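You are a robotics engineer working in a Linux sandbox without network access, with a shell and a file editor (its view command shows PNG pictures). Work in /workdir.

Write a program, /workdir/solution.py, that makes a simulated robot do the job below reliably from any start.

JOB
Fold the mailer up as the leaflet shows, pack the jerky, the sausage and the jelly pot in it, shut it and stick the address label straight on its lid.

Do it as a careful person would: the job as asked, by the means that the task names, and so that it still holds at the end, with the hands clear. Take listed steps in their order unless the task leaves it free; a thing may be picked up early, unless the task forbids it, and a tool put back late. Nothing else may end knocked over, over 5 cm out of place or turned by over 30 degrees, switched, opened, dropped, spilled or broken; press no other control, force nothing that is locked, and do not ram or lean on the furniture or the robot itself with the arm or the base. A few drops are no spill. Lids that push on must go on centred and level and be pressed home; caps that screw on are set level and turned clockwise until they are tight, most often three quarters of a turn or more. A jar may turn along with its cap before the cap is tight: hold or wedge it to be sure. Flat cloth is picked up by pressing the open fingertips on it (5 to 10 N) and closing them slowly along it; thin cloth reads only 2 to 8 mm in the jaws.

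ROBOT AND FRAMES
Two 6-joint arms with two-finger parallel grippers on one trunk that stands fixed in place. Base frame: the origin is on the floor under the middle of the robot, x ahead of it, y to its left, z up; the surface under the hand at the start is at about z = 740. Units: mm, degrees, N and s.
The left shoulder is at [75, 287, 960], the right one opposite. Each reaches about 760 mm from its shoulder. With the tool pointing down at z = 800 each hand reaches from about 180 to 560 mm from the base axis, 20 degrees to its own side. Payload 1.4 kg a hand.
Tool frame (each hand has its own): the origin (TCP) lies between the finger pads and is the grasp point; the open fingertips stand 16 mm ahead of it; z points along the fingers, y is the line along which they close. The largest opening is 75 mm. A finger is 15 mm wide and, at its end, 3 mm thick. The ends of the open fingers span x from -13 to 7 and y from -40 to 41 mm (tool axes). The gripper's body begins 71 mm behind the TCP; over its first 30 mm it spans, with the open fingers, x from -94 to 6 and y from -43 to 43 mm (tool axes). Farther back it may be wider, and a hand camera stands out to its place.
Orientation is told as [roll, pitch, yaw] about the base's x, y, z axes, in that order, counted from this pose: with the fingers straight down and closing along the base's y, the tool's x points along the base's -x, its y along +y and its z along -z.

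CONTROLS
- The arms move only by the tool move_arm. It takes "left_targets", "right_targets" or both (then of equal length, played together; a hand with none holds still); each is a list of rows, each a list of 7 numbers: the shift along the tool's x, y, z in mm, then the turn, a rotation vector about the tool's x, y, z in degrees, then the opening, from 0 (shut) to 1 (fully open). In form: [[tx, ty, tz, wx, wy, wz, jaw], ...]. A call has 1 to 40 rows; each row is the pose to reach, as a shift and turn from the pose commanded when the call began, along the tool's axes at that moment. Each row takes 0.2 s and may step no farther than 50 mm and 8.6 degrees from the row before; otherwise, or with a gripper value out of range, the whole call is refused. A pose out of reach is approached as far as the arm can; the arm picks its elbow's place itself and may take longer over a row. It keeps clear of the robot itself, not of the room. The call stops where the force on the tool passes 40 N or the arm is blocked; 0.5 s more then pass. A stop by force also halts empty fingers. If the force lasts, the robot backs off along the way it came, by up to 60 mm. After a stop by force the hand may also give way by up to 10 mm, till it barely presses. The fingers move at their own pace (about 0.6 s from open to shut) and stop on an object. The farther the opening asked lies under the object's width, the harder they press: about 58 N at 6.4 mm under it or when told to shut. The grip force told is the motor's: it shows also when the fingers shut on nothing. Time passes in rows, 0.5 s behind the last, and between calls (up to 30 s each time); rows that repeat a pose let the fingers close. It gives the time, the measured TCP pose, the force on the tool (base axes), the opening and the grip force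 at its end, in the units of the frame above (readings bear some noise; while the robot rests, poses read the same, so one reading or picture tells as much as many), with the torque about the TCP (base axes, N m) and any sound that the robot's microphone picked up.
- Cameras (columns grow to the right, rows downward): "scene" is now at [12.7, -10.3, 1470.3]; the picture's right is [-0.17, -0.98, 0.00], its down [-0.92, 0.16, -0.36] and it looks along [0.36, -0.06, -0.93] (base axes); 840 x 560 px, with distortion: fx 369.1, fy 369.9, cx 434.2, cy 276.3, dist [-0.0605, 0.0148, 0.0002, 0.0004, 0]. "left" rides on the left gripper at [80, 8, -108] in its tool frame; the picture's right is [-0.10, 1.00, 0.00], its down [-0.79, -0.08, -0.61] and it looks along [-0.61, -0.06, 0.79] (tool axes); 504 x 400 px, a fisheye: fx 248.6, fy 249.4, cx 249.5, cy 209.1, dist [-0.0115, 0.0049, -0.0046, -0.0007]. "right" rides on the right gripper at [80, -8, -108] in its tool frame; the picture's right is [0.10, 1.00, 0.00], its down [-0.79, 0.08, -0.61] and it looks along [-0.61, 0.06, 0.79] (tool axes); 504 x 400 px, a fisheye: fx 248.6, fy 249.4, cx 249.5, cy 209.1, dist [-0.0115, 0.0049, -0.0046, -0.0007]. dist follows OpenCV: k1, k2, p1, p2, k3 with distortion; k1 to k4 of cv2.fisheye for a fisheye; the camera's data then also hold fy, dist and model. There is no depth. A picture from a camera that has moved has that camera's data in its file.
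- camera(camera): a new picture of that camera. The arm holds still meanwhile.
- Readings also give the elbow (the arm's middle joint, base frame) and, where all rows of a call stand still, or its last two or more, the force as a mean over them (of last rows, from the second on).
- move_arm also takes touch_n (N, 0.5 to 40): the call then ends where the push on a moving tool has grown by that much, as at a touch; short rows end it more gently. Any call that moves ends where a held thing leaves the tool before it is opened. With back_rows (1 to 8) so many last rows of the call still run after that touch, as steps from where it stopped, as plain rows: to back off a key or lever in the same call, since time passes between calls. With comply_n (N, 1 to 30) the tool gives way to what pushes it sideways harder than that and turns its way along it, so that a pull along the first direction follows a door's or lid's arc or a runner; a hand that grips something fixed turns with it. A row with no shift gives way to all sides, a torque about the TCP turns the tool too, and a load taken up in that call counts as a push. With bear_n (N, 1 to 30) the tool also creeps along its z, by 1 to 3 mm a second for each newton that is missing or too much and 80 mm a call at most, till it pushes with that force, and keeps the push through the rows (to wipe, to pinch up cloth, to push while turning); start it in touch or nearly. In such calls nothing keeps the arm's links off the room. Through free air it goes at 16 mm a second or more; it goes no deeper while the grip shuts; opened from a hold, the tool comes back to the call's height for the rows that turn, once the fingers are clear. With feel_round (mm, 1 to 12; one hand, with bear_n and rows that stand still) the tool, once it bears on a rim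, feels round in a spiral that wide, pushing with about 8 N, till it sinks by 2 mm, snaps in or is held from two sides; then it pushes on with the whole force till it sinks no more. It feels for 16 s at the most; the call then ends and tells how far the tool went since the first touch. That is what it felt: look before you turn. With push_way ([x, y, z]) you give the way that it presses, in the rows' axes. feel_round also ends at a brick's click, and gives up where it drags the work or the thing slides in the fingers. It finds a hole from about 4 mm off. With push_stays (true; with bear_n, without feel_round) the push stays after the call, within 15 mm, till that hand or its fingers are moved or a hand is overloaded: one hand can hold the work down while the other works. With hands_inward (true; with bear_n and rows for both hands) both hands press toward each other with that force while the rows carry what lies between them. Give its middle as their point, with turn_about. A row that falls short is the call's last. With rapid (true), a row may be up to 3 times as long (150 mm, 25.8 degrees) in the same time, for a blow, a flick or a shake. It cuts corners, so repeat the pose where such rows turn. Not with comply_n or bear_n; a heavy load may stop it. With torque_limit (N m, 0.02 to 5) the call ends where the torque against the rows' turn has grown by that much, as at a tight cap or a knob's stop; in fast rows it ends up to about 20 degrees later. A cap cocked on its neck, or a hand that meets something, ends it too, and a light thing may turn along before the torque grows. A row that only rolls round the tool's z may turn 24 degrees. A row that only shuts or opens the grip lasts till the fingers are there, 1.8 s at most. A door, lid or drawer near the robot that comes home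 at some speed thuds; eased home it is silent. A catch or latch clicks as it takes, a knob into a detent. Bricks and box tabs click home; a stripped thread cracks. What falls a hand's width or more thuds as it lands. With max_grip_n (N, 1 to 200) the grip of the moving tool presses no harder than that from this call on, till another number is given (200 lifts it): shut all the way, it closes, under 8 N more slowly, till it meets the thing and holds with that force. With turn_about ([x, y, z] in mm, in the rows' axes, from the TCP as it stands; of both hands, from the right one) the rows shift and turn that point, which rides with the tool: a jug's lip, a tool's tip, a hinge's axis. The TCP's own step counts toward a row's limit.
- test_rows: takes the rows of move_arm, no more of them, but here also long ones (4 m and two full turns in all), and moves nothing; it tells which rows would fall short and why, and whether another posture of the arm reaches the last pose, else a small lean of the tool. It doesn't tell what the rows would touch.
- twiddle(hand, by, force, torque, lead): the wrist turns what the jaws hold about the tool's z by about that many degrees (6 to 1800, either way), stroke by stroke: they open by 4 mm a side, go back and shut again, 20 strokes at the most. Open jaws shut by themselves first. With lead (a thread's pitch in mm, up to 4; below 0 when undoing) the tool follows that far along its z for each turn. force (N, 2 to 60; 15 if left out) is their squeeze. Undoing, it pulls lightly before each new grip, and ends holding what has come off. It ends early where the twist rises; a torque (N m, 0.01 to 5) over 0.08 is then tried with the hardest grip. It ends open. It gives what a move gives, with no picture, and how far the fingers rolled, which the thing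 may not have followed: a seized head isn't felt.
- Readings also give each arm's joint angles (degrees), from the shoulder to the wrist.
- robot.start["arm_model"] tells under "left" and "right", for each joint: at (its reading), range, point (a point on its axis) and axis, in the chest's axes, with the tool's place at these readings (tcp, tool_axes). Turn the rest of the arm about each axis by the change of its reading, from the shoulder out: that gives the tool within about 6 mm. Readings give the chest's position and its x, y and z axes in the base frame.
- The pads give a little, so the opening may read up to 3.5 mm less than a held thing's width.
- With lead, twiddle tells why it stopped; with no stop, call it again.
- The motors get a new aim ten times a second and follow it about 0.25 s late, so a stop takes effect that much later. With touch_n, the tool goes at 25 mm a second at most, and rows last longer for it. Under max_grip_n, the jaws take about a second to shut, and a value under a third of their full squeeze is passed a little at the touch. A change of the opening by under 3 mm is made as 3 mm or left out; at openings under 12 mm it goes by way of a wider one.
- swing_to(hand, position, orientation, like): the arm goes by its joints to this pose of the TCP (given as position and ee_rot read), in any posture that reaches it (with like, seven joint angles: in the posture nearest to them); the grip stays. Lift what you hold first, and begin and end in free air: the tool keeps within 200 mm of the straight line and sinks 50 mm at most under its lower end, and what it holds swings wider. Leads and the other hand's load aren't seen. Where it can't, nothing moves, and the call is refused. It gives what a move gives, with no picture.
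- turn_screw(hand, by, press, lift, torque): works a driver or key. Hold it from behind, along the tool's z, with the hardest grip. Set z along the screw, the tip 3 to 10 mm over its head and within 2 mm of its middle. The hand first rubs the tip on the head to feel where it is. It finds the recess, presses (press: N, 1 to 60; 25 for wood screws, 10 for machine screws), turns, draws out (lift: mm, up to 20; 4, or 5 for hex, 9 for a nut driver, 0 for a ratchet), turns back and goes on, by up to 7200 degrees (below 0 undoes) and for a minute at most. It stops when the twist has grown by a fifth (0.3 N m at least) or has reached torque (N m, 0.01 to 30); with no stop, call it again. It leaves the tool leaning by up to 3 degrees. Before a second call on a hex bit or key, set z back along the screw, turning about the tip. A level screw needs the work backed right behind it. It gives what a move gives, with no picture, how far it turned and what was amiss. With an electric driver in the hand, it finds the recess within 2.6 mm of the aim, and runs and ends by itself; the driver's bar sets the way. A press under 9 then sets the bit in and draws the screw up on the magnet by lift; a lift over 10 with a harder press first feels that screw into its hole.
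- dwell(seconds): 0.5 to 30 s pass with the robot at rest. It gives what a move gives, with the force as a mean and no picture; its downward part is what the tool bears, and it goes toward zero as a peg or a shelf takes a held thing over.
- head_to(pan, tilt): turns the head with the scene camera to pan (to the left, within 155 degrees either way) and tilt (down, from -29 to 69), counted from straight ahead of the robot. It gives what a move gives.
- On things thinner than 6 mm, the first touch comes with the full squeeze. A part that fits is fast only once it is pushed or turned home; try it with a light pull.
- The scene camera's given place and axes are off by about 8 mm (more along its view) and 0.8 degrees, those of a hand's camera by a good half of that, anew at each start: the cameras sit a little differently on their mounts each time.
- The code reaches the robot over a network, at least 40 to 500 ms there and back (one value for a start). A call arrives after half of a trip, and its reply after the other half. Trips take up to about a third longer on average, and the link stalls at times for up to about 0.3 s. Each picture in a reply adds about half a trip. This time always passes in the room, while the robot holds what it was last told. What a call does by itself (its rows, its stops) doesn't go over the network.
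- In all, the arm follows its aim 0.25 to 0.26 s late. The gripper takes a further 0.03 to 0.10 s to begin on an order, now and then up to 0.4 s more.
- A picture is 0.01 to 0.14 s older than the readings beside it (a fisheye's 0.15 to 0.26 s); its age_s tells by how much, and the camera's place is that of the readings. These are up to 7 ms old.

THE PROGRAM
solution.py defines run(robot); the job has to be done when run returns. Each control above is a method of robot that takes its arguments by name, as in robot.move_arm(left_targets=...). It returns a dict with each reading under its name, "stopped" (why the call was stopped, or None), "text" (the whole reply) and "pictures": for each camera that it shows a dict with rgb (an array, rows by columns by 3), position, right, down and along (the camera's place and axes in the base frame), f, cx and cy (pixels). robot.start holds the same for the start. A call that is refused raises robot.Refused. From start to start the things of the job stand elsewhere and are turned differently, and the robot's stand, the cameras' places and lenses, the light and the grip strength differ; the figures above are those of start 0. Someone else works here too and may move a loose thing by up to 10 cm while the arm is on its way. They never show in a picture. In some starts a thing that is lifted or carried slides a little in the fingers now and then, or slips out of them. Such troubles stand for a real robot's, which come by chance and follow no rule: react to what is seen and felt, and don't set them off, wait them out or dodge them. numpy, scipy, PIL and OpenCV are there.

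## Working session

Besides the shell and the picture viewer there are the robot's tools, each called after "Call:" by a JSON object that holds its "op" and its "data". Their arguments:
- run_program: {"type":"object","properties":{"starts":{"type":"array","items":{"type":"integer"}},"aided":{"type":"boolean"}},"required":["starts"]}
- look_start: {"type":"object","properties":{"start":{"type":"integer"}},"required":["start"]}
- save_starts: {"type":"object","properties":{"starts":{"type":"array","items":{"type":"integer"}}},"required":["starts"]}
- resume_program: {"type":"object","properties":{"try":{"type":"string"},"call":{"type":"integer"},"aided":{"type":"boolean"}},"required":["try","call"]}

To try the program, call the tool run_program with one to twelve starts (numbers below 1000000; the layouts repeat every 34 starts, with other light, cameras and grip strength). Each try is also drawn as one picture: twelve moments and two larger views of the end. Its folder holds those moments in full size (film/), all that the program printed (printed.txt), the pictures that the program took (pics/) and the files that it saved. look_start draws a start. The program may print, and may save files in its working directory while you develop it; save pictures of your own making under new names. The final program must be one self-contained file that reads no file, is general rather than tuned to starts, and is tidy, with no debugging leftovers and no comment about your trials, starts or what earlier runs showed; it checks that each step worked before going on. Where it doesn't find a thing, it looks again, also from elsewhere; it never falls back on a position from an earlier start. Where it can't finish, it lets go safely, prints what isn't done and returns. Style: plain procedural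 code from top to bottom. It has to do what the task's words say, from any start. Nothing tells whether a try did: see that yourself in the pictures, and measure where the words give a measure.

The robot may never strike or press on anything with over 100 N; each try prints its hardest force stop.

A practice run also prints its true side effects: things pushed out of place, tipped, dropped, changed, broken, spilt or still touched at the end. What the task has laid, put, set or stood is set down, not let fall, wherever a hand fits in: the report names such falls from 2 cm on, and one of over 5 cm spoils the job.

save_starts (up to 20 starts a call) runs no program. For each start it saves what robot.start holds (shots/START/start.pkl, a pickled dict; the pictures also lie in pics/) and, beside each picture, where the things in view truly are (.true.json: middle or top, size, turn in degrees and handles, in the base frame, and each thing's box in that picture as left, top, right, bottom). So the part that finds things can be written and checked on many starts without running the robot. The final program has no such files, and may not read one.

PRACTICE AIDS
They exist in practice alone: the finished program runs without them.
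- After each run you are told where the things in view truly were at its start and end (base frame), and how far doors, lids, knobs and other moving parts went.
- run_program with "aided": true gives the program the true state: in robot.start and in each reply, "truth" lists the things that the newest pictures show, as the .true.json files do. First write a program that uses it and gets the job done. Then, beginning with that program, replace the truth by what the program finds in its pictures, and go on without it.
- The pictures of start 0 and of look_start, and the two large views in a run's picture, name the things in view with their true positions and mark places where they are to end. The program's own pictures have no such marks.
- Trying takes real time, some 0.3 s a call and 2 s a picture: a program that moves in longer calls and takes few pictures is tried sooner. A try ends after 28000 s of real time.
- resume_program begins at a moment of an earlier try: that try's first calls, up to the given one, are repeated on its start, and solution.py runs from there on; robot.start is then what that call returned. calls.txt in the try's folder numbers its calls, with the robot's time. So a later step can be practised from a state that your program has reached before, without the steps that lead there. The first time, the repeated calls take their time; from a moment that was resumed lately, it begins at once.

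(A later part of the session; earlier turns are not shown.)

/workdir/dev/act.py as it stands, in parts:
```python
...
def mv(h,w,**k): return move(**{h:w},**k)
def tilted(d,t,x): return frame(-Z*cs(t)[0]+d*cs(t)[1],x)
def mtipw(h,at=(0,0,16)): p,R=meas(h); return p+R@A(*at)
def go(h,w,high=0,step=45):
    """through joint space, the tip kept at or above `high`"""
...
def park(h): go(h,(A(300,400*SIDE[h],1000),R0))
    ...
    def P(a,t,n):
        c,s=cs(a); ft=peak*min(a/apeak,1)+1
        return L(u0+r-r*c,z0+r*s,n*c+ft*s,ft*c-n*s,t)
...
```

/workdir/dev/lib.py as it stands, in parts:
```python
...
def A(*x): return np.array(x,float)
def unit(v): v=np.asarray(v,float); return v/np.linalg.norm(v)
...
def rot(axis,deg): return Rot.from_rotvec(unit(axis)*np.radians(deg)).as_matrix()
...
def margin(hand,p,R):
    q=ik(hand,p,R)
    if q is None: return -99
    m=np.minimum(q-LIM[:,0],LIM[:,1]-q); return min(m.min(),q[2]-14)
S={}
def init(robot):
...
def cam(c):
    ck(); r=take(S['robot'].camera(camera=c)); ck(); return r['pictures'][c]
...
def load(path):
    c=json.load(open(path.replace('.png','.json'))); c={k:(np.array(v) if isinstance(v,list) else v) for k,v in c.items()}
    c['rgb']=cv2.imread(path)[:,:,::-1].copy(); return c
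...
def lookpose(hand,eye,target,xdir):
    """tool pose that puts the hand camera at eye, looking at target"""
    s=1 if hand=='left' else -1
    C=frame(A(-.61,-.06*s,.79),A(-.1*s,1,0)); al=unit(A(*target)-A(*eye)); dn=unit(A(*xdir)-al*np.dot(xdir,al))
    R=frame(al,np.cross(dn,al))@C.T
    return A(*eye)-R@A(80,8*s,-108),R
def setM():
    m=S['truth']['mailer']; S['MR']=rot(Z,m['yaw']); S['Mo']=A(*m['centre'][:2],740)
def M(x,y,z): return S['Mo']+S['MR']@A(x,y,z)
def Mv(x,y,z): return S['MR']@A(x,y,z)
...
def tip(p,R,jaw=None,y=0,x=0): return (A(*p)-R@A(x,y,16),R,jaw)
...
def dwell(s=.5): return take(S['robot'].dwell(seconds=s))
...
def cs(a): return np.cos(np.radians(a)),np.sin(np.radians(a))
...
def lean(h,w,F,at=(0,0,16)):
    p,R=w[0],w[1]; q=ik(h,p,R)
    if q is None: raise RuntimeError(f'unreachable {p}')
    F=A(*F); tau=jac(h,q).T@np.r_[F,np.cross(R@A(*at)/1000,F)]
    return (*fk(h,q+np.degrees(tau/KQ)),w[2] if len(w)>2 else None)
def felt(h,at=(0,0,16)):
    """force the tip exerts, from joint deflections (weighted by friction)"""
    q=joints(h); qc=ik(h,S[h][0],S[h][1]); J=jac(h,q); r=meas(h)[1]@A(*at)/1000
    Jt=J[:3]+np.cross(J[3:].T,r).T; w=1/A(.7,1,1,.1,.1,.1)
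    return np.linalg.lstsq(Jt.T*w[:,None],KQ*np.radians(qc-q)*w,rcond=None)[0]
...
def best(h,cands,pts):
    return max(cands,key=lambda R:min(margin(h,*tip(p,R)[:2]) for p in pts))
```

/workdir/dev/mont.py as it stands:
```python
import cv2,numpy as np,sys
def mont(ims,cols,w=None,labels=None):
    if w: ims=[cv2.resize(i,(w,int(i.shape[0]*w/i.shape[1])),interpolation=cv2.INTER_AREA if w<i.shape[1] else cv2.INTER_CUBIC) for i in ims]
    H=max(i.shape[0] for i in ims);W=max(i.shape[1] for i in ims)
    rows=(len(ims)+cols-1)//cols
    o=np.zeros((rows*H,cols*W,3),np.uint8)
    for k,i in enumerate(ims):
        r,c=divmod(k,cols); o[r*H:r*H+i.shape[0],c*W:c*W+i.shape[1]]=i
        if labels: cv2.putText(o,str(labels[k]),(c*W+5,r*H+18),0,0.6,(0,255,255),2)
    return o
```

```bash
cd /workdir
tail -1 runs/069_start4/calls.txt; python - <<'E'
import json,glob
for f in sorted(glob.glob('shots/4/pics/*scene*.true.json')):
    d=json.load(open(f)); print(d.keys() if isinstance(d,dict) else type(d))
    for k,v in d.items():
        if isinstance(v,list):
            for t in v:
                if isinstance(t,dict) and any(k in t.get('name','') for k in('wing','label')): print(t)
E
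cat > solution.py <<'E'
import sys; sys.path.insert(0,'/workdir/dev')
from act import *
def run(robot):
    init(robot); S['tolerant']=1
    park('left'); mv('right',(S['right'][0]+Z*60,)); park('right'); cam('scene'); setM()
    f=S['truth']['label feeder']; l=S['truth']['address label']; print(f,l)
    c=A(*l['centre']); d=unit((c-A(*f['centre']))*[1,1,0]); t=np.cross(Z,d)
    for eye in(c+d*60+Z*150,c+d*130+Z*60-t*0,c+d*40-t*130+Z*50):
        for xd in(-d,d,t,-t,Z,-Z):
            p,R=lookpose('right',eye,c,xd)
            tp=p+R[:,2]*16
            print(eye,xd,margin('right',p,R),tp,R[:,2])
E
```

```text
320 727.9 s dwell
dict_keys(['time_s', 'things'])
{'name': 'address label', 'centre': [386.0, -324.0, 815.0], 'size': [60.0, 84.0, 0.0], 'yaw': -109.0, 'tilt': 0, 'foot_top_z': [814.0, 816.0], 'box': [581, 232, 618, 276]}
{'name': 'label feeder', 'centre': [425.0, -337.0, 777.0], 'size': [120.0, 118.0, 75.0], 'yaw': -109.0, 'tilt': 0, 'foot_top_z': [740.0, 815.0], 'box': [558, 208, 635, 282]}
{'name': 'mailer right lid wing', 'centre': [304.0, -111.0, 741.0], 'handles': [[281.0, -129.0, 741.0]], 'moves': 'turns', 'axis': [-0.25, 0.97, 0.0], 'pivot': [328.0, -102.0, 741.0], 'now': 0.0, 'shut_open': [90.0, 0.0], 'box': [459, 288, 510, 321]}
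```

Call:
{"op": "resume_program", "data": {"try": "runs/069_start4", "call": 320, "aided": true}}

```text
start 4: the program ran to its end; ended at 737 s after 4 calls; force stops 0; side effects: none; picture: runs/070_start4/film.png
truly, at the start (base frame, mm): mailer middle [367.0, 103.0, 741.0], turned -165.0 degrees; jerky middle [301.0, 339.0, 750.0], turned 35.0 degrees; mailer inside top [368.0, 99.0, 743.0], turned -165.0 degrees; sausage middle [457.0, 437.0, 758.0], turned 39.0 degrees; jelly pot middle [333.0, 439.0, 759.0], turned 72.0 degrees; address label middle [386.0, -324.0, 815.0], turned -109.0 degrees; label feeder middle [425.0, -337.0, 777.0], turned -109.0 degrees; mailer front wall middle [343.0, 195.0, 741.0], turned to 0.0 degrees (shut 90.0, open 0.0); mailer left front ear middle [465.0, 226.0, 741.0], turned to -0.0 degrees (shut 90.0, open 0.0); mailer right front ear middle [223.0, 163.0, 741.0], turned to -0.0 degrees (shut 90.0, open 0.0); mailer tuck flap middle [438.0, -169.0, 741.0], turned to -0.0 degrees (shut 90.0, open 0.0); mailer right lid wing middle [304.0, -111.0, 741.0], turned to 0.0 degrees (shut 90.0, open 0.0); mailer left outer wall middle [499.0, 137.0, 741.0], turned to 0.0 degrees (shut 90.0, open 0.0); mailer right outer wall middle [236.0, 69.0, 741.0], turned to -0.0 degrees (shut 90.0, open 0.0); mailer left wall top middle [535.0, 146.0, 741.0], turned to 0.0 degrees (shut 90.0, open 0.0); mailer right wall top middle [200.0, 59.0, 741.0], turned to -0.0 degrees (shut 90.0, open 0.0)
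truly, at the end (base frame, mm): mailer middle [387.0, -30.0, 741.0], turned -89.0 degrees; jerky middle [370.0, -26.0, 753.0], turned -89.0 degrees; mailer inside top [391.0, -30.0, 743.0], turned -89.0 degrees; sausage middle [426.0, -23.0, 761.0], turned -89.0 degrees; jelly pot middle [369.0, -22.0, 782.0], turned -44.0 degrees; address label middle [387.0, -324.0, 815.0], turned -109.0 degrees; label feeder middle [426.0, -338.0, 777.0], turned -109.0 degrees; mailer right wall top middle [388.0, -128.0, 811.0], turned to 89.8 degrees (shut 90.0, open 0.0); mailer right front ear middle [354.0, -128.0, 775.0], turned to 89.5 degrees (shut 90.0, open 0.0); mailer right outer wall middle [388.0, -131.0, 776.0], turned to 89.6 degrees (shut 90.0, open 0.0); mailer right lid wing middle [389.0, -120.0, 782.0], turned to 89.1 degrees (shut 90.0, open 0.0); mailer right inner wall middle [388.0, -124.0, 777.0], turned to 89.6 degrees (shut 90.0, open 0.0); mailer left wall top middle [386.0, 68.0, 811.0], turned to 90.0 degrees (shut 90.0, open 0.0); mailer left outer wall middle [386.0, 71.0, 776.0], turned to 89.6 degrees (shut 90.0, open 0.0); mailer left inner wall middle [386.0, 64.0, 777.0], turned to 89.4 degrees (shut 90.0, open 0.0); mailer left lid wing middle [387.0, 60.0, 782.0], turned to 89.1 degrees (shut 90.0, open 0.0)
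truly, parts that move: mailer front wall turns from 90 (shut) to 0 (open) degrees: 0 at the start, 0 to 90.9 on the way, 89.3 at the end; mailer left front ear turns from 90 (shut) to 0 (open) degrees: -0 at the start, -0 to 89.6 on the way, 89.5 at the end; mailer right front ear turns from 90 (shut) to 0 (open) degrees: -0 at the start, -0 to 89.5 on the way, 89.5 at the end; mailer tuck flap turns from 90 (shut) to 0 (open) degrees: -0 at the start, -0 to 104.7 on the way, 88.5 at the end; mailer right lid wing turns from 90 (shut) to 0 (open) degrees: 0 at the start, 0 to 89.1 on the way, 89.1 at the end; mailer left outer wall turns from 90 (shut) to 0 (open) degrees: 0 at the start, 0 to 89.6 on the way, 89.6 at the end; mailer right outer wall turns from 90 (shut) to 0 (open) degrees: -0 at the start, -0 to 89.6 on the way, 89.6 at the end; mailer left wall top turns from 90 (shut) to 0 (open) degrees: 0 at the start, 0 to 90 on the way, 90 at the end
checkpoint 707.1_1232_1085.pkl 727.9_1232_1085.pkl
{'name': 'label feeder', 'centre': [426.0, -338.0, 777.0], 'size': [120.0, 118.0, 75.0], 'yaw': -109.0, 'tilt': 0, 'foot_top_z': [740.0, 815.0]} {'name': 'address label', 'centre': [387.0, -324.0, 815.0], 'size': [60.0, 84.0, 0.0], 'yaw': -109.0, 'tilt': 0, 'foot_top_z': [814.0, 816.0]}
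[ 330.5 -303.7  965. ] [ 0.9 -0.3 -0. ] 20.38888550869237 [ 371.1 -318.1  823.6] [-0.3  0.1 -1. ]
[ 330.5 -303.7  965. ] [-0.9  0.3  0. ] -38.21637365008323 [ 392.9 -326.3  832.9] [ 0.8 -0.3 -0.5]
[ 330.5 -303.7  965. ] [-0.3 -0.9  0. ] 34.48772920674847 [ 386.3 -310.5  828.3] [ 0.5  0.5 -0.7]
[ 330.5 -303.7  965. ] [ 0.3  0.9 -0. ] 39.734964132775076 [ 377.7 -333.9  828.2] [ 0.1 -0.7 -0.7]
[ 330.5 -303.7  965. ] [0. 0. 1.] 20.388885508692397 [ 371.1 -318.1  823.6] [-0.3  0.1 -1. ]
[ 330.5 -303.7  965. ] [-0. -0. -1.] -38.2163736500832 [ 392.9 -326.3  832.9] [ 0.8 -0.3 -0.5]
[ 264.6 -280.1  875. ] [ 0.9 -0.3 -0. ] 38.15132817471218 [ 385.6 -323.3  802. ] [ 0.4 -0.2 -0.9]
[ 264.6 -280.1  875. ] [-0.9  0.3  0. ] -72.68100400329985 [ 395.4 -327.2  824.6] [ 0.9 -0.3  0.2]
[ 264.6 -280.1  875. ] [-0.3 -0.9  0. ] 0.40674796093259147 [ 394.8 -313.5  813.4] [ 0.9  0.3 -0.3]
[ 264.6 -280.1  875. ] [ 0.3  0.9 -0. ] 17.69497861522089 [ 386.2 -337.   813.2] [ 0.5 -0.8 -0.3]
[ 264.6 -280.1  875. ] [0. 0. 1.] 38.15132817471215 [ 385.6 -323.3  802. ] [ 0.4 -0.2 -0.9]
[ 264.6 -280.1  875. ] [-0. -0. -1.] -72.68100400329979 [ 395.4 -327.2  824.6] [ 0.9 -0.3  0.2]
[ 393.3 -188.1  865. ] [ 0.9 -0.3 -0. ] -99 [ 374.5 -325.1  812.8] [-0.6 -0.7 -0.3]
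[ 393.3 -188.1  865. ] [-0.9  0.3  0. ] -44.406437813999474 [ 399.3 -327.3  815.6] [ 0.6 -0.8 -0.2]
[ 393.3 -188.1  865. ] [-0.3 -0.9  0. ] -12.281558262833812 [ 395.5 -323.4  805.5] [ 0.4 -0.6 -0.7]
[ 393.3 -188.1  865. ] [ 0.3  0.9 -0. ] -99 [ 378.3 -329.   822.9] [-0.4 -0.9  0.2]
[ 393.3 -188.1  865. ] [0. 0. 1.] 11.46915963619611 [ 387.2 -321.9  802.5] [-0.  -0.5 -0.8]
[ 393.3 -188.1  865. ] [-0. -0. -1.] -62.064102031963046 [ 386.6 -330.5  825.9] [-0.  -1.   0.3]
```

```bash
cd /workdir; cat > solution.py <<'E'
import sys; sys.path.insert(0,'/workdir/dev')
from act import *
def run(robot):
    init(robot); S['tolerant']=1
    cam('scene'); setM(); h='right'
    f=S['truth']['label feeder']; l=S['truth']['address label']
    c=A(*l['centre']); d=unit((c-A(*f['centre']))*[1,1,0]); t=np.cross(Z,d)
    go(h,lookpose(h,c+d*50+Z*170,c,-d)); dwell(1); cam(h)
    go(h,lookpose(h,c+d*170+Z*70,c+Z*20,Z)); dwell(1); cam(h)
    go(h,lookpose(h,c+d*50+Z*170,c,-d))
    go(h,lookpose(h,c+d*40+t*150+Z*70,c+d*20+Z*30,Z)); dwell(1); cam(h)
E
```

```text
(no output)
```

Call:
{"op": "resume_program", "data": {"try": "runs/070_start4", "call": 324, "aided": true}}

```text
start 4: the program ran to its end; ended at 756 s after 11 calls; force stops 0; side effects: none; picture: runs/071_start4/film.png
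truly, at the start (base frame, mm): mailer middle [367.0, 103.0, 741.0], turned -165.0 degrees; jerky middle [301.0, 339.0, 750.0], turned 35.0 degrees; mailer inside top [368.0, 99.0, 743.0], turned -165.0 degrees; sausage middle [457.0, 437.0, 758.0], turned 39.0 degrees; jelly pot middle [333.0, 439.0, 759.0], turned 72.0 degrees; address label middle [386.0, -324.0, 815.0], turned -109.0 degrees; label feeder middle [425.0, -337.0, 777.0], turned -109.0 degrees; mailer front wall middle [343.0, 195.0, 741.0], turned to 0.0 degrees (shut 90.0, open 0.0); mailer left front ear middle [465.0, 226.0, 741.0], turned to -0.0 degrees (shut 90.0, open 0.0); mailer right front ear middle [223.0, 163.0, 741.0], turned to -0.0 degrees (shut 90.0, open 0.0); mailer tuck flap middle [438.0, -169.0, 741.0], turned to -0.0 degrees (shut 90.0, open 0.0); mailer right lid wing middle [304.0, -111.0, 741.0], turned to 0.0 degrees (shut 90.0, open 0.0); mailer left outer wall middle [499.0, 137.0, 741.0], turned to 0.0 degrees (shut 90.0, open 0.0); mailer right outer wall middle [236.0, 69.0, 741.0], turned to -0.0 degrees (shut 90.0, open 0.0); mailer left wall top middle [535.0, 146.0, 741.0], turned to 0.0 degrees (shut 90.0, open 0.0); mailer right wall top middle [200.0, 59.0, 741.0], turned to -0.0 degrees (shut 90.0, open 0.0)
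truly, at the end (base frame, mm): address label middle [387.0, -324.0, 815.0], turned -109.0 degrees; label feeder middle [426.0, -338.0, 777.0], turned -109.0 degrees; mailer right wall top middle [388.0, -128.0, 811.0], turned to 89.8 degrees (shut 90.0, open 0.0); mailer right outer wall middle [388.0, -131.0, 776.0], turned to 89.6 degrees (shut 90.0, open 0.0); mailer right inner wall middle [388.0, -124.0, 777.0], turned to 89.6 degrees (shut 90.0, open 0.0); mailer lid middle [388.0, -30.0, 808.0], turned to 91.2 degrees (shut 90.0, open 0.0); mailer tuck flap middle [328.0, -30.0, 775.0], turned to 88.5 degrees (shut 90.0, open 0.0); mailer front wall middle [325.0, -30.0, 776.0], turned to 89.3 degrees (shut 90.0, open 0.0); mailer back wall middle [448.0, -29.0, 776.0], turned to 91.0 degrees (shut 90.0, open 0.0); mailer left wall top middle [386.0, 68.0, 811.0], turned to 90.0 degrees (shut 90.0, open 0.0); mailer left front ear middle [352.0, 67.0, 775.0], turned to 89.5 degrees (shut 90.0, open 0.0); mailer left outer wall middle [386.0, 71.0, 776.0], turned to 89.6 degrees (shut 90.0, open 0.0); mailer left lid wing middle [387.0, 60.0, 782.0], turned to 89.1 degrees (shut 90.0, open 0.0); mailer left inner wall middle [386.0, 64.0, 777.0], turned to 89.4 degrees (shut 90.0, open 0.0)
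truly, parts that move: mailer front wall turns from 90 (shut) to 0 (open) degrees: 0 at the start, 0 to 89.3 on the way, 89.3 at the end; mailer left front ear turns from 90 (shut) to 0 (open) degrees: -0 at the start, -0 to 89.5 on the way, 89.5 at the end; mailer right front ear turns from 90 (shut) to 0 (open) degrees: -0 at the start, -0 to 89.5 on the way, 89.5 at the end; mailer tuck flap turns from 90 (shut) to 0 (open) degrees: -0 at the start, -0 to 88.5 on the way, 88.5 at the end; mailer right lid wing turns from 90 (shut) to 0 (open) degrees: 0 at the start, 0 to 89.1 on the way, 89.1 at the end; mailer left outer wall turns from 90 (shut) to 0 (open) degrees: 0 at the start, 0 to 89.6 on the way, 89.6 at the end; mailer right outer wall turns from 90 (shut) to 0 (open) degrees: -0 at the start, -0 to 89.6 on the way, 89.6 at the end; mailer left wall top turns from 90 (shut) to 0 (open) degrees: 0 at the start, 0 to 90 on the way, 90 at the end
checkpoint 737.0_1697_903.pkl 737.1_1697_903.pkl
```

```bash
cd /workdir; python - <<'E'
import sys,glob; sys.path.insert(0,'dev')
from mont import *
fs=sorted(glob.glob('runs/071_start4/pics/*right.png'))[-3:]; print(fs)
ims=[cv2.imread(f)[60:330,90:410] for f in fs]
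sc=cv2.imread(sorted(glob.glob('runs/071_start4/pics/*scene.png'))[-1])[180:330,380:660]
cv2.imwrite('dev/a.png',mont(ims+[sc],2,800,['a','b','c','s']))
E
```

```text
['runs/071_start4/pics/384_right.png', 'runs/071_start4/pics/387_right.png', 'runs/071_start4/pics/391_right.png']
```

View /workdir/dev/a.png

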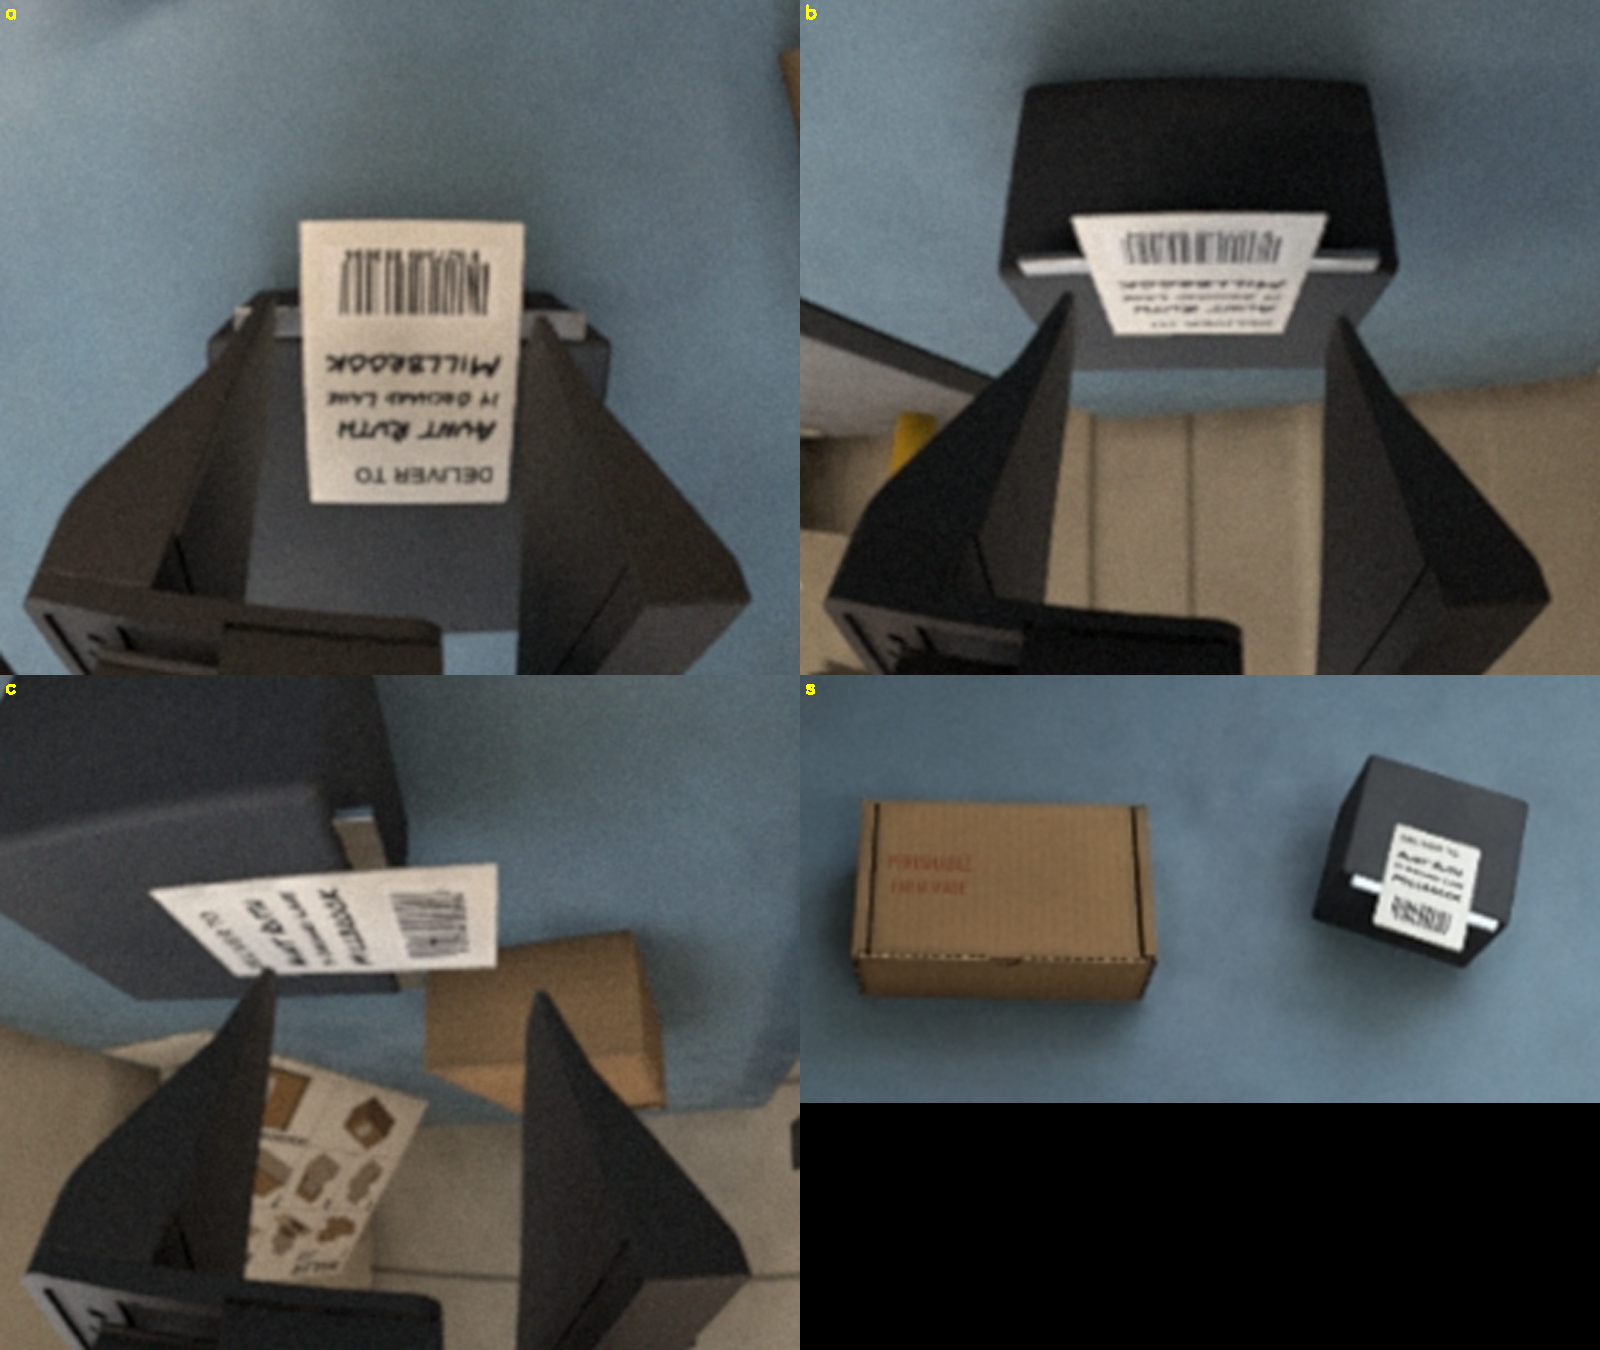

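```bash
cd /workdir; cat > dev/t4.py <<'E'
from act import *
for n in range(34):
    T={t['name']:t for t in json.load(open(f'/workdir/shots/{n}/pics/000_scene.true.json'))['things']}
    if 'address label' not in T: print(n,'none',[k for k in T if 'label' in k]); continue
    l=T['address label']; d=rot(Z,l['yaw']-90)@X; e=A(*l['centre'])+d*42; t=np.cross(Z,d)
    ms=[]
    for tl in(35,50,65,80):
        R=tilted(-d,tl,-t); w=tip(e-d*12,R)
        R2=tilted(-d,tl,t); w2=tip(e-d*12,R2)
        ms.append((round(margin('right',*w[:2])),round(margin('right',*w2[:2]))))
    print(n,e,round(np.degrees(np.arctan2(-d[1],-d[0]))),ms,l['size'],T['label feeder']['size'])
E
cd dev; python t4.py
```

```text
0 [ 169.8 -461.3  815. ] 17 [(35, -45), (39, -25), (31, -4), (14, 15)] [60.0, 84.0, 0.0] [120.0, 118.0, 75.0]Traceback (most recent call last):
  File "/workdir/dev/t4.py", line 11, in <module>
    print(n,e,round(np.degrees(np.arctan2(-d[1],-d[0]))),ms,l['size'],T['label feeder']['size'])
                                                                      ~^^^^^^^^^^^^^^^^
KeyError: 'label feeder'
```

```bash
cd /workdir/dev; sed -i "s/,l\['size'\],T\['label feeder'\]\['size'\])/,l['size'])/" t4.py; python t4.py
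```

```text
0 [ 169.8 -461.3  815. ] 17 [(35, -45), (39, -25), (31, -4), (14, 15)] [60.0, 84.0, 0.0]
1 [ 435.3 -479.1  815. ] 7 [(60, -2), (48, 1), (40, 7), (7, -14)] [60.0, 84.0, 0.0]
2 [ 347.4 -392.1  815. ] -15 [(19, 18), (6, 4), (-14, -21), (-60, -66)] [60.0, 84.0, 0.0]
3 [ 325.  -444.4  815. ] -31 [(18, 19), (4, 6), (-20, -14), (-65, -60)] [60.0, 84.0, 0.0]
4 [ 346.3 -310.3  815. ] -19 [(13, 22), (-1, 10), (-37, 3), (-78, -44)] [60.0, 84.0, 0.0]
5 [ 344.3 -367.6  815. ] -29 [(14, 22), (0, 10), (-33, 3), (-76, -44)] [60.0, 84.0, 0.0]
6 [ 485.6 -353.   815. ] -30 [(10, 58), (12, 45), (16, 34), (-16, -1)] [60.0, 84.0, 0.0]
7 [ 297.9 -479.7  815. ] 12 [(42, -27), (37, -32), (24, -33), (10, -21)] [60.0, 84.0, 0.0]
8 [ 358.3 -471.4  815. ] 29 [(54, -39), (39, -45), (23, -49), (8, -49)] [60.0, 84.0, 0.0]
9 [ 452.8 -252.9  815. ] -21 [(4, 52), (6, 40), (11, 32), (-23, -2)] [60.0, 84.0, 0.0]
10 [ 218.  -338.7  815. ] 36 [(18, -51), (19, -38), (25, -7), (21, 15)] [60.0, 84.0, 0.0]
11 [ 416.1 -334.3  815. ] -22 [(17, 37), (15, 24), (0, 17), (-42, -23)] [60.0, 84.0, 0.0]
12 [ 527.9 -332.1  815. ] -38 [(-3, 64), (0, 52), (7, 42), (0, 17)] [60.0, 84.0, 0.0]
13 [ 254.9 -356.3  815. ] -12 [(2, 0), (-11, -15), (-143, -121), (-151, -138)] [60.0, 84.0, 0.0]
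14 [ 316.  -358.5  815. ] 2 [(16, 8), (4, -7), (-2, -69), (-56, -162)] [60.0, 84.0, 0.0]
15 [ 389.6 -360.9  815. ] -24 [(21, 30), (9, 18), (-9, 10), (-53, -33)] [60.0, 84.0, 0.0]
16 [ 509.6 -478.3  815. ] 10 [(65, 0), (54, 3), (45, 9), (17, 1)] [60.0, 84.0, 0.0]
17 [ 561.  -236.3  815. ] -36 [(-14, 57), (-11, 47), (-3, 35), (13, 27)] [60.0, 84.0, 0.0]
18 [ 347.5 -445.7  815. ] -37 [(21, 26), (7, 13), (-14, 3), (-59, -42)] [60.0, 84.0, 0.0]
19 [ 410.6 -516.1  815. ] 24 [(55, -32), (40, -33), (25, -30), (12, -10)] [60.0, 84.0, 0.0]
20 [ 478.2 -412.7  815. ] 5 [(55, 13), (44, 14), (32, 18), (-3, -16)] [60.0, 84.0, 0.0]
21 [ 407.  -419.7  815. ] 1 [(41, 13), (28, 14), (21, 4), (-17, -37)] [60.0, 84.0, 0.0]
22 [ 398.  -421.5  815. ] -2 [(38, 16), (25, 15), (18, 1), (-22, -41)] [60.0, 84.0, 0.0]
23 [ 470.4 -345.1  815. ] -15 [(25, 43), (26, 33), (13, 19), (-23, -16)] [60.0, 84.0, 0.0]
24 [ 277.1 -487.9  815. ] 4 [(37, -22), (31, -25), (25, -25), (11, -10)] [60.0, 84.0, 0.0]
25 [ 344.3 -570.4  815. ] 29 [(43, -57), (38, -59), (23, -48), (10, -21)] [60.0, 84.0, 0.0]
26 [ 467.  -352.5  815. ] -2 [(40, 29), (31, 28), (17, 13), (-19, -23)] [60.0, 84.0, 0.0]
27 [ 463.6 -346.7  815. ] -10 [(31, 38), (27, 29), (12, 15), (-24, -21)] [60.0, 84.0, 0.0]
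28 [ 444.2 -471.2  815. ] 14 [(61, -8), (49, -6), (37, 1), (15, -7)] [60.0, 84.0, 0.0]
29 [ 516.6 -297.6  815. ] 16 [(50, 17), (47, 19), (31, 21), (-1, -11)] [60.0, 84.0, 0.0]
30 [ 199.9 -347.3  815. ] -12 [(-2, -4), (-9, -23), (-6, -10), (11, 9)] [60.0, 84.0, 0.0]
31 [ 383.6 -266.9  815. ] -27 [(-3, 38), (-2, 28), (3, 22), (-42, -6)] [60.0, 84.0, 0.0]
32 [ 493.6 -417.3  815. ] 10 [(59, 7), (51, 9), (39, 14), (5, -10)] [60.0, 84.0, 0.0]
33 [ 395.6 -326.9  815. ] -27 [(10, 35), (10, 23), (-3, 16), (-49, -21)] [60.0, 84.0, 0.0]
```

```bash
cd /workdir; cat >> dev/act.py <<'E'
def lab(tag):
    T={t['name']:t for t in S['r'].get('truth') or []}; r=S['r']
    print(f"[{r['time']:.0f}]",tag,[T['address label'][k] for k in('centre','size','yaw','tilt','foot_top_z')] if 'address label' in T else None,T.get('label feeder',{}).get('centre'),mtipw('right'),felt('right'),r['right_finger_gap'])
def take_label(tl=45,h='right'):
    l=S['truth']['address label']; d=rot(Z,l['yaw']-90)@X; e=A(*l['centre'])+d*42; t=np.cross(Z,d)
    R=best(h,[tilted(-d,tl,t),tilted(-d,tl,-t)],[e]); sg=np.sign(R[2,1])
    L=lambda u,z,g:tip(e-d*u+Z*z,R,g/75,y=-sg*g/2)
    go(h,L(-40,40,45)); mv(h,[L(-15,-12,45),L(13,-20,45)],step=10); lab('under'); cam(h); cam('left')
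    mv(h,[L(13,-10,45),L(11,-2,45),L(13,6,45)],step=4); lab('lifted'); cam('left')
    mv(h,[L(13,6,g) for g in(35,25,15,5,0,0,0)]); lab('pinched'); cam(h); cam('left')
    mv(h,[L(18,20,0),L(26,40,0)],step=5); lab('peel'); cam('left')
    mv(h,[L(30,65,0),L(30,95,0)],step=5); lab('off'); cam('left'); cam(h); cam('scene')
E
cat > solution.py <<'E'
import sys; sys.path.insert(0,'/workdir/dev')
from act import *
def run(robot):
    init(robot); S['tolerant']=1
    cam('scene'); setM(); h='right'
    c=A(360,-315,830); w=lookpose('left',A(400,-110,915),c,Z); print(margin('left',*w),w[0]); 
    w=max([lookpose('left',A(420,-100,900),c,xd) for xd in(Z,X,-X,Z+X,Z-X)],key=lambda w:margin('left',*w)); print(margin('left',*w),w[0]); go('left',w)
    take_label()
E
```

```text
(no output)
```

Call:
{"op": "resume_program", "data": {"try": "runs/070_start4", "call": 324, "aided": true}}

```text
start 4: the program ran to its end; ended at 753 s after 17 calls; force stops 0; side effects: none; picture: runs/072_start4/film.png
truly, at the start (base frame, mm): mailer middle [367.0, 103.0, 741.0], turned -165.0 degrees; jerky middle [301.0, 339.0, 750.0], turned 35.0 degrees; mailer inside top [368.0, 99.0, 743.0], turned -165.0 degrees; sausage middle [457.0, 437.0, 758.0], turned 39.0 degrees; jelly pot middle [333.0, 439.0, 759.0], turned 72.0 degrees; address label middle [386.0, -324.0, 815.0], turned -109.0 degrees; label feeder middle [425.0, -337.0, 777.0], turned -109.0 degrees; mailer front wall middle [343.0, 195.0, 741.0], turned to 0.0 degrees (shut 90.0, open 0.0); mailer left front ear middle [465.0, 226.0, 741.0], turned to -0.0 degrees (shut 90.0, open 0.0); mailer right front ear middle [223.0, 163.0, 741.0], turned to -0.0 degrees (shut 90.0, open 0.0); mailer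 tuck flap middle [438.0, -169.0, 741.0], turned to -0.0 degrees (shut 90.0, open 0.0); mailer right lid wing middle [304.0, -111.0, 741.0], turned to 0.0 degrees (shut 90.0, open 0.0); mailer left outer wall middle [499.0, 137.0, 741.0], turned to 0.0 degrees (shut 90.0, open 0.0); mailer right outer wall middle [236.0, 69.0, 741.0], turned to -0.0 degrees (shut 90.0, open 0.0); mailer left wall top middle [535.0, 146.0, 741.0], turned to 0.0 degrees (shut 90.0, open 0.0); mailer right wall top middle [200.0, 59.0, 741.0], turned to -0.0 degrees (shut 90.0, open 0.0)
truly, at the end (base frame, mm): address label middle [387.0, -324.0, 815.0], turned -109.0 degrees; mailer right wall top middle [388.0, -128.0, 811.0], turned to 89.8 degrees (shut 90.0, open 0.0); mailer right outer wall middle [388.0, -131.0, 776.0], turned to 89.6 degrees (shut 90.0, open 0.0); mailer right lid wing middle [389.0, -120.0, 782.0], turned to 89.1 degrees (shut 90.0, open 0.0); mailer right inner wall middle [388.0, -124.0, 777.0], turned to 89.6 degrees (shut 90.0, open 0.0); label feeder middle [426.0, -338.0, 777.0], turned -109.0 degrees; mailer lid middle [388.0, -30.0, 808.0], turned to 91.2 degrees (shut 90.0, open 0.0); mailer front wall middle [325.0, -30.0, 776.0], turned to 89.3 degrees (shut 90.0, open 0.0); mailer back wall middle [448.0, -29.0, 776.0], turned to 91.0 degrees (shut 90.0, open 0.0); mailer left wall top middle [386.0, 68.0, 811.0], turned to 90.0 degrees (shut 90.0, open 0.0); mailer left inner wall middle [386.0, 64.0, 777.0], turned to 89.4 degrees (shut 90.0, open 0.0); mailer left outer wall middle [386.0, 71.0, 776.0], turned to 89.6 degrees (shut 90.0, open 0.0)
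truly, parts that move: mailer front wall turns from 90 (shut) to 0 (open) degrees: 0 at the start, 0 to 89.3 on the way, 89.3 at the end; mailer left front ear turns from 90 (shut) to 0 (open) degrees: -0 at the start, -0 to 89.5 on the way, 89.5 at the end; mailer right front ear turns from 90 (shut) to 0 (open) degrees: -0 at the start, -0 to -0 on the way, -0 at the end; mailer tuck flap turns from 90 (shut) to 0 (open) degrees: -0 at the start, -0 to 88.5 on the way, 88.5 at the end; mailer right lid wing turns from 90 (shut) to 0 (open) degrees: 0 at the start, 0 to 89.1 on the way, 89.1 at the end; mailer left outer wall turns from 90 (shut) to 0 (open) degrees: 0 at the start, 0 to 89.6 on the way, 89.6 at the end; mailer right outer wall turns from 90 (shut) to 0 (open) degrees: -0 at the start, -0 to 89.6 on the way, 89.6 at the end; mailer left wall top turns from 90 (shut) to 0 (open) degrees: 0 at the start, 0 to 90 on the way, 90 at the end
checkpoint 737.1_1697_903.pkl 737.1_1697_903.pkl
-99 [ 376.2 -231.4  861.8]
54.80194068038558 [ 387.3 -223.6  857.8]
   * right hand out of reach, approached as far as the arm can row 10 (row 10: the arm would meet the other arm; short by 7.0 mm and 4.0 degrees)
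   stopped: None
   * right hand out of reach, approached as far as the arm can row 1 (row 1: the arm would meet the other arm; short by 10.0 mm and 2.0 degrees)
   stopped: None
[747] under [[387.0, -324.0, 815.0], [60.0, 84.0, 0.0], -109.0, 0, [814.0, 816.0]] [426.0, -338.0, 777.0] [ 349.9 -339.5  905.7] [-0.2  0.1  0.2] 44.6
   * right hand out of reach, approached as far as the arm can row 1 (row 1: the arm would meet the other arm; short by 3.0 mm and 1.0 degrees)
   stopped: None
[748] lifted [[387.0, -324.0, 815.0], [60.0, 84.0, 0.0], -109.0, 0, [814.0, 816.0]] [426.0, -338.0, 777.0] [ 350.  -339.4  905.5] [-0.   0.1  0.1] 44.6
   * right hand out of reach, approached as far as the arm can row 1 (row 1: the arm would meet the other arm; short by 25.0 mm and 7.0 degrees)
   stopped: None
[750] pinched [[387.0, -324.0, 815.0], [60.0, 84.0, 0.0], -109.0, 0, [814.0, 816.0]] [426.0, -338.0, 777.0] [ 349.1 -338.   903.8] [-0.1  0.1  0.2] 41.2
   * right hand out of reach, approached as far as the arm can row 1 (row 1: the arm would meet the other arm; short by 6.0 mm and 1.0 degrees)
   stopped: None
[751] peel [[387.0, -324.0, 815.0], [60.0, 84.0, 0.0], -109.0, 0, [814.0, 816.0]] [426.0, -338.0, 777.0] [ 343.6 -331.5  896.9] [ 0.2 -0.2 -0.1] 0.0
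   * right hand out of reach, approached as far as the arm can row 1 (row 1: the arm would meet the other arm; short by 4.0 mm and 2.0 degrees)
   stopped: None
[752] off [[387.0, -324.0, 815.0], [60.0, 84.0, 0.0], -109.0, 0, [814.0, 816.0]] [426.0, -338.0, 777.0] [ 343.6 -331.5  896.9] [ 0.1 -0.2 -0.2] 0.0
```

```bash
cd /workdir; python - <<'E'
s=open('dev/act.py').read()
a=s.index('def take_label')
s=s[:a]+s[a:].replace("cam(h); cam('left')","cam(h)").replace("cam('left'); cam(h)","cam(h)").replace("cam('left')","cam(h)")
open('dev/act.py','w').write(s)
E
cat > solution.py <<'E'
import sys; sys.path.insert(0,'/workdir/dev')
from act import *
def run(robot):
    init(robot); S['tolerant']=1
    cam('scene'); setM(); h='right'
    take_label()
E
```

```text
(no output)
```

Call:
{"op": "resume_program", "data": {"try": "runs/070_start4", "call": 324, "aided": true}}

```text
start 4: the program ran to its end; ended at 755 s after 13 calls; force stops 0; side effects: parcel label is still touched; picture: runs/073_start4/film.png
truly, at the start (base frame, mm): mailer middle [367.0, 103.0, 741.0], turned -165.0 degrees; jerky middle [301.0, 339.0, 750.0], turned 35.0 degrees; mailer inside top [368.0, 99.0, 743.0], turned -165.0 degrees; sausage middle [457.0, 437.0, 758.0], turned 39.0 degrees; jelly pot middle [333.0, 439.0, 759.0], turned 72.0 degrees; address label middle [386.0, -324.0, 815.0], turned -109.0 degrees; label feeder middle [425.0, -337.0, 777.0], turned -109.0 degrees; mailer front wall middle [343.0, 195.0, 741.0], turned to 0.0 degrees (shut 90.0, open 0.0); mailer left front ear middle [465.0, 226.0, 741.0], turned to -0.0 degrees (shut 90.0, open 0.0); mailer right front ear middle [223.0, 163.0, 741.0], turned to -0.0 degrees (shut 90.0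, open 0.0); mailer tuck flap middle [438.0, -169.0, 741.0], turned to -0.0 degrees (shut 90.0, open 0.0); mailer right lid wing middle [304.0, -111.0, 741.0], turned to 0.0 degrees (shut 90.0, open 0.0); mailer left outer wall middle [499.0, 137.0, 741.0], turned to 0.0 degrees (shut 90.0, open 0.0); mailer right outer wall middle [236.0, 69.0, 741.0], turned to -0.0 degrees (shut 90.0, open 0.0); mailer left wall top middle [535.0, 146.0, 741.0], turned to 0.0 degrees (shut 90.0, open 0.0); mailer right wall top middle [200.0, 59.0, 741.0], turned to -0.0 degrees (shut 90.0, open 0.0)
truly, at the end (base frame, mm): address label middle [394.0, -328.0, 888.0], turned -110.0 degrees; label feeder middle [426.0, -338.0, 777.0], turned -109.0 degrees; mailer right wall top middle [388.0, -128.0, 811.0], turned to 89.8 degrees (shut 90.0, open 0.0); mailer right outer wall middle [388.0, -131.0, 776.0], turned to 89.6 degrees (shut 90.0, open 0.0); mailer right inner wall middle [388.0, -124.0, 777.0], turned to 89.6 degrees (shut 90.0, open 0.0); mailer lid middle [388.0, -30.0, 808.0], turned to 91.2 degrees (shut 90.0, open 0.0); mailer front wall middle [325.0, -30.0, 776.0], turned to 89.3 degrees (shut 90.0, open 0.0); mailer tuck flap middle [328.0, -30.0, 775.0], turned to 88.5 degrees (shut 90.0, open 0.0); mailer back wall middle [448.0, -29.0, 776.0], turned to 91.0 degrees (shut 90.0, open 0.0); mailer left wall top middle [386.0, 68.0, 811.0], turned to 90.0 degrees (shut 90.0, open 0.0); mailer left lid wing middle [387.0, 60.0, 782.0], turned to 89.1 degrees (shut 90.0, open 0.0); mailer left front ear middle [352.0, 67.0, 775.0], turned to 89.5 degrees (shut 90.0, open 0.0); mailer left outer wall middle [386.0, 71.0, 776.0], turned to 89.6 degrees (shut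 90.0, open 0.0); mailer left inner wall middle [386.0, 64.0, 777.0], turned to 89.4 degrees (shut 90.0, open 0.0)
truly, parts that move: mailer front wall turns from 90 (shut) to 0 (open) degrees: 0 at the start, 0 to 89.3 on the way, 89.3 at the end; mailer left front ear turns from 90 (shut) to 0 (open) degrees: -0 at the start, -0 to 89.5 on the way, 89.5 at the end; mailer right front ear turns from 90 (shut) to 0 (open) degrees: -0 at the start, -0 to -0 on the way, -0 at the end; mailer tuck flap turns from 90 (shut) to 0 (open) degrees: -0 at the start, -0 to 88.5 on the way, 88.5 at the end; mailer right lid wing turns from 90 (shut) to 0 (open) degrees: 0 at the start, 0 to 89.1 on the way, 89.1 at the end; mailer left outer wall turns from 90 (shut) to 0 (open) degrees: 0 at the start, 0 to 89.6 on the way, 89.6 at the end; mailer right outer wall turns from 90 (shut) to 0 (open) degrees: -0 at the start, -0 to 89.6 on the way, 89.6 at the end; mailer left wall top turns from 90 (shut) to 0 (open) degrees: 0 at the start, 0 to 90 on the way, 90 at the end
checkpoint 737.1_1697_903.pkl 737.1_1697_903.pkl
[744] under [[387.0, -324.0, 815.0], [60.0, 84.0, 0.0], -109.0, 0, [814.0, 816.0]] [426.0, -338.0, 777.0] [ 372.4 -320.6  812.4] [ 2.4 -1.2 -1. ] 45.2
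[746] lifted [[389.0, -325.0, 823.0], [60.0, 84.0, 0.0], -109.0, 0, [815.0, 831.0]] [426.0, -338.0, 777.0] [ 373.  -319.1  836.6] [ 1.  -0.8 -0.8] 45.2
[749] pinched [[391.0, -326.0, 825.0], [60.0, 84.0, 0.0], -110.0, 1, [815.0, 835.0]] [426.0, -338.0, 777.0] [ 362.  -314.2  825. ] [ 0.9 -0.6 -0.1] 0.3
[751] peel [[396.0, -327.0, 840.0], [60.0, 84.0, 0.0], -110.0, 36, [815.0, 865.0]] [426.0, -338.0, 777.0] [ 371.8 -317.9  855.4] [ 1.1 -0.6 -0.5] 0.3
[754] off [[394.0, -328.0, 888.0], [60.0, 84.0, 0.0], -110.0, 49, [857.0, 919.0]] [426.0, -338.0, 777.0] [ 375.  -319.8  909.4] [ 0.2 -0.2  0.2] 0.3
```

```bash
cd /workdir; python dev/v.py -n 6 -w 520 --crop 440,150,700,350
```

```text
/workdir/runs/073_start4 380s 381s 384r 386r 388r 390r 392r 393s
```

View /workdir/dev/a.png

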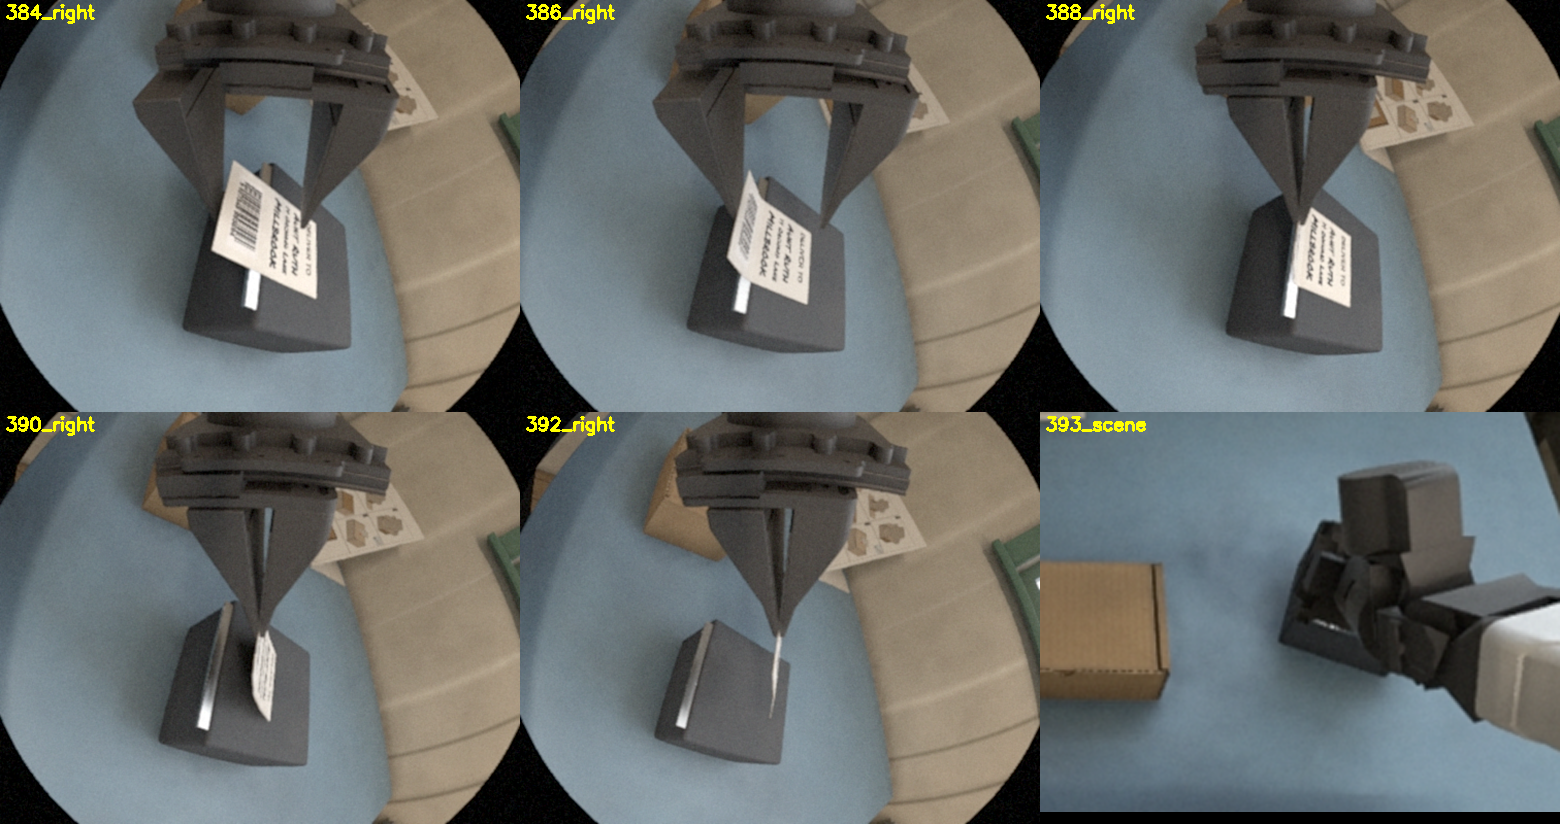

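```bash
cd /workdir; tail -1 runs/073_start4/calls.txt; cat > dev/t4.py <<'E'
from act import *
for xc,yc in((360,-30),(387,-30),(387,-80),(387,30),(430,-30)):
  S['MR']=rot(Z,-90); S['Mo']=A(xc,yc,740)
  print(xc,yc,[[round(margin('right',*tip(M(25,-27,75),tilted(Mv(0,1,0),tl,Mv(sg,0,0)))[:2])) for tl in(30,45,55,65)] for sg in(1,-1)])
E
cd dev; python t4.py
```

```text
337 754.5 s camera
360 -30 [[55, 46, 39, 30], [-16, -17, -15, -10]]
387 -30 [[59, 49, 41, 33], [-12, -12, -9, -4]]
387 -80 [[48, 37, 31, 27], [-4, -4, -2, 3]]
387 30 [[60, 49, 39, 30], [-19, -19, -17, -11]]
430 -30 [[66, 53, 45, 37], [-7, -6, -3, 2]]
```

```bash
cd /workdir; cat >> dev/act.py <<'E'
def stick_label(h='right',o='left'):
    Rt=lambda t:tilted(Mv(0,1,0),t,Mv(1,0,0)); far=A(25,42,69); L=68; sg=np.sign(Rt(45)[2,1])
    def T(y,z,t,g=0): return tip(M(25,y,69+z),Rt(t),g/75,y=-sg*g/2)
    t=50; c,s=cs(t)
    go(h,T(42-L*s,L*c+40,t),high=900); mv(h,T(42-L*s,L*c+12,t),step=10); cam(h); lab('over')
    mv(h,T(42-L*s,L*c,t),step=4); cam(h); lab('touch')
    mv(h,[T(42-L*.88,30,55),T(42-L*.95,16,58),T(42-L*.98,7,60)],step=4); cam(h); lab('laid')
    Rp=tilted(unit(Mv(1,-.3,0)),35,Mv(-1,0,0)); P=lambda x,y,z,f=0:lean(o,tip(M(x,y,69+z),Rp,0),-f*Z)
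    go(o,P(20,15,60)); mv(o,[P(25,15,8),P(25,15,0,6)],step=10); cam(h); lab('held')
    mv(h,[T(42-L*.98,7,60,g) for g in(8,16)]); cam(h); lab('opened')
    mv(h,[T(42-L-8,7,60,16),T(42-L-22,7,60,16)],step=3); cam(h); lab('pulled')
    mv(h,[T(42-L-50,15,60,16),T(42-L-50,80,45,16)],step=15); cam(h); lab('away')
    mv(o,[P(25,15,5),P(25,15,60)],step=15); park(h); park(o); cam('scene'); lab('end')
E
sed -i 's/take_label()/stick_label()/' solution.py
```

```text
(no output)
```

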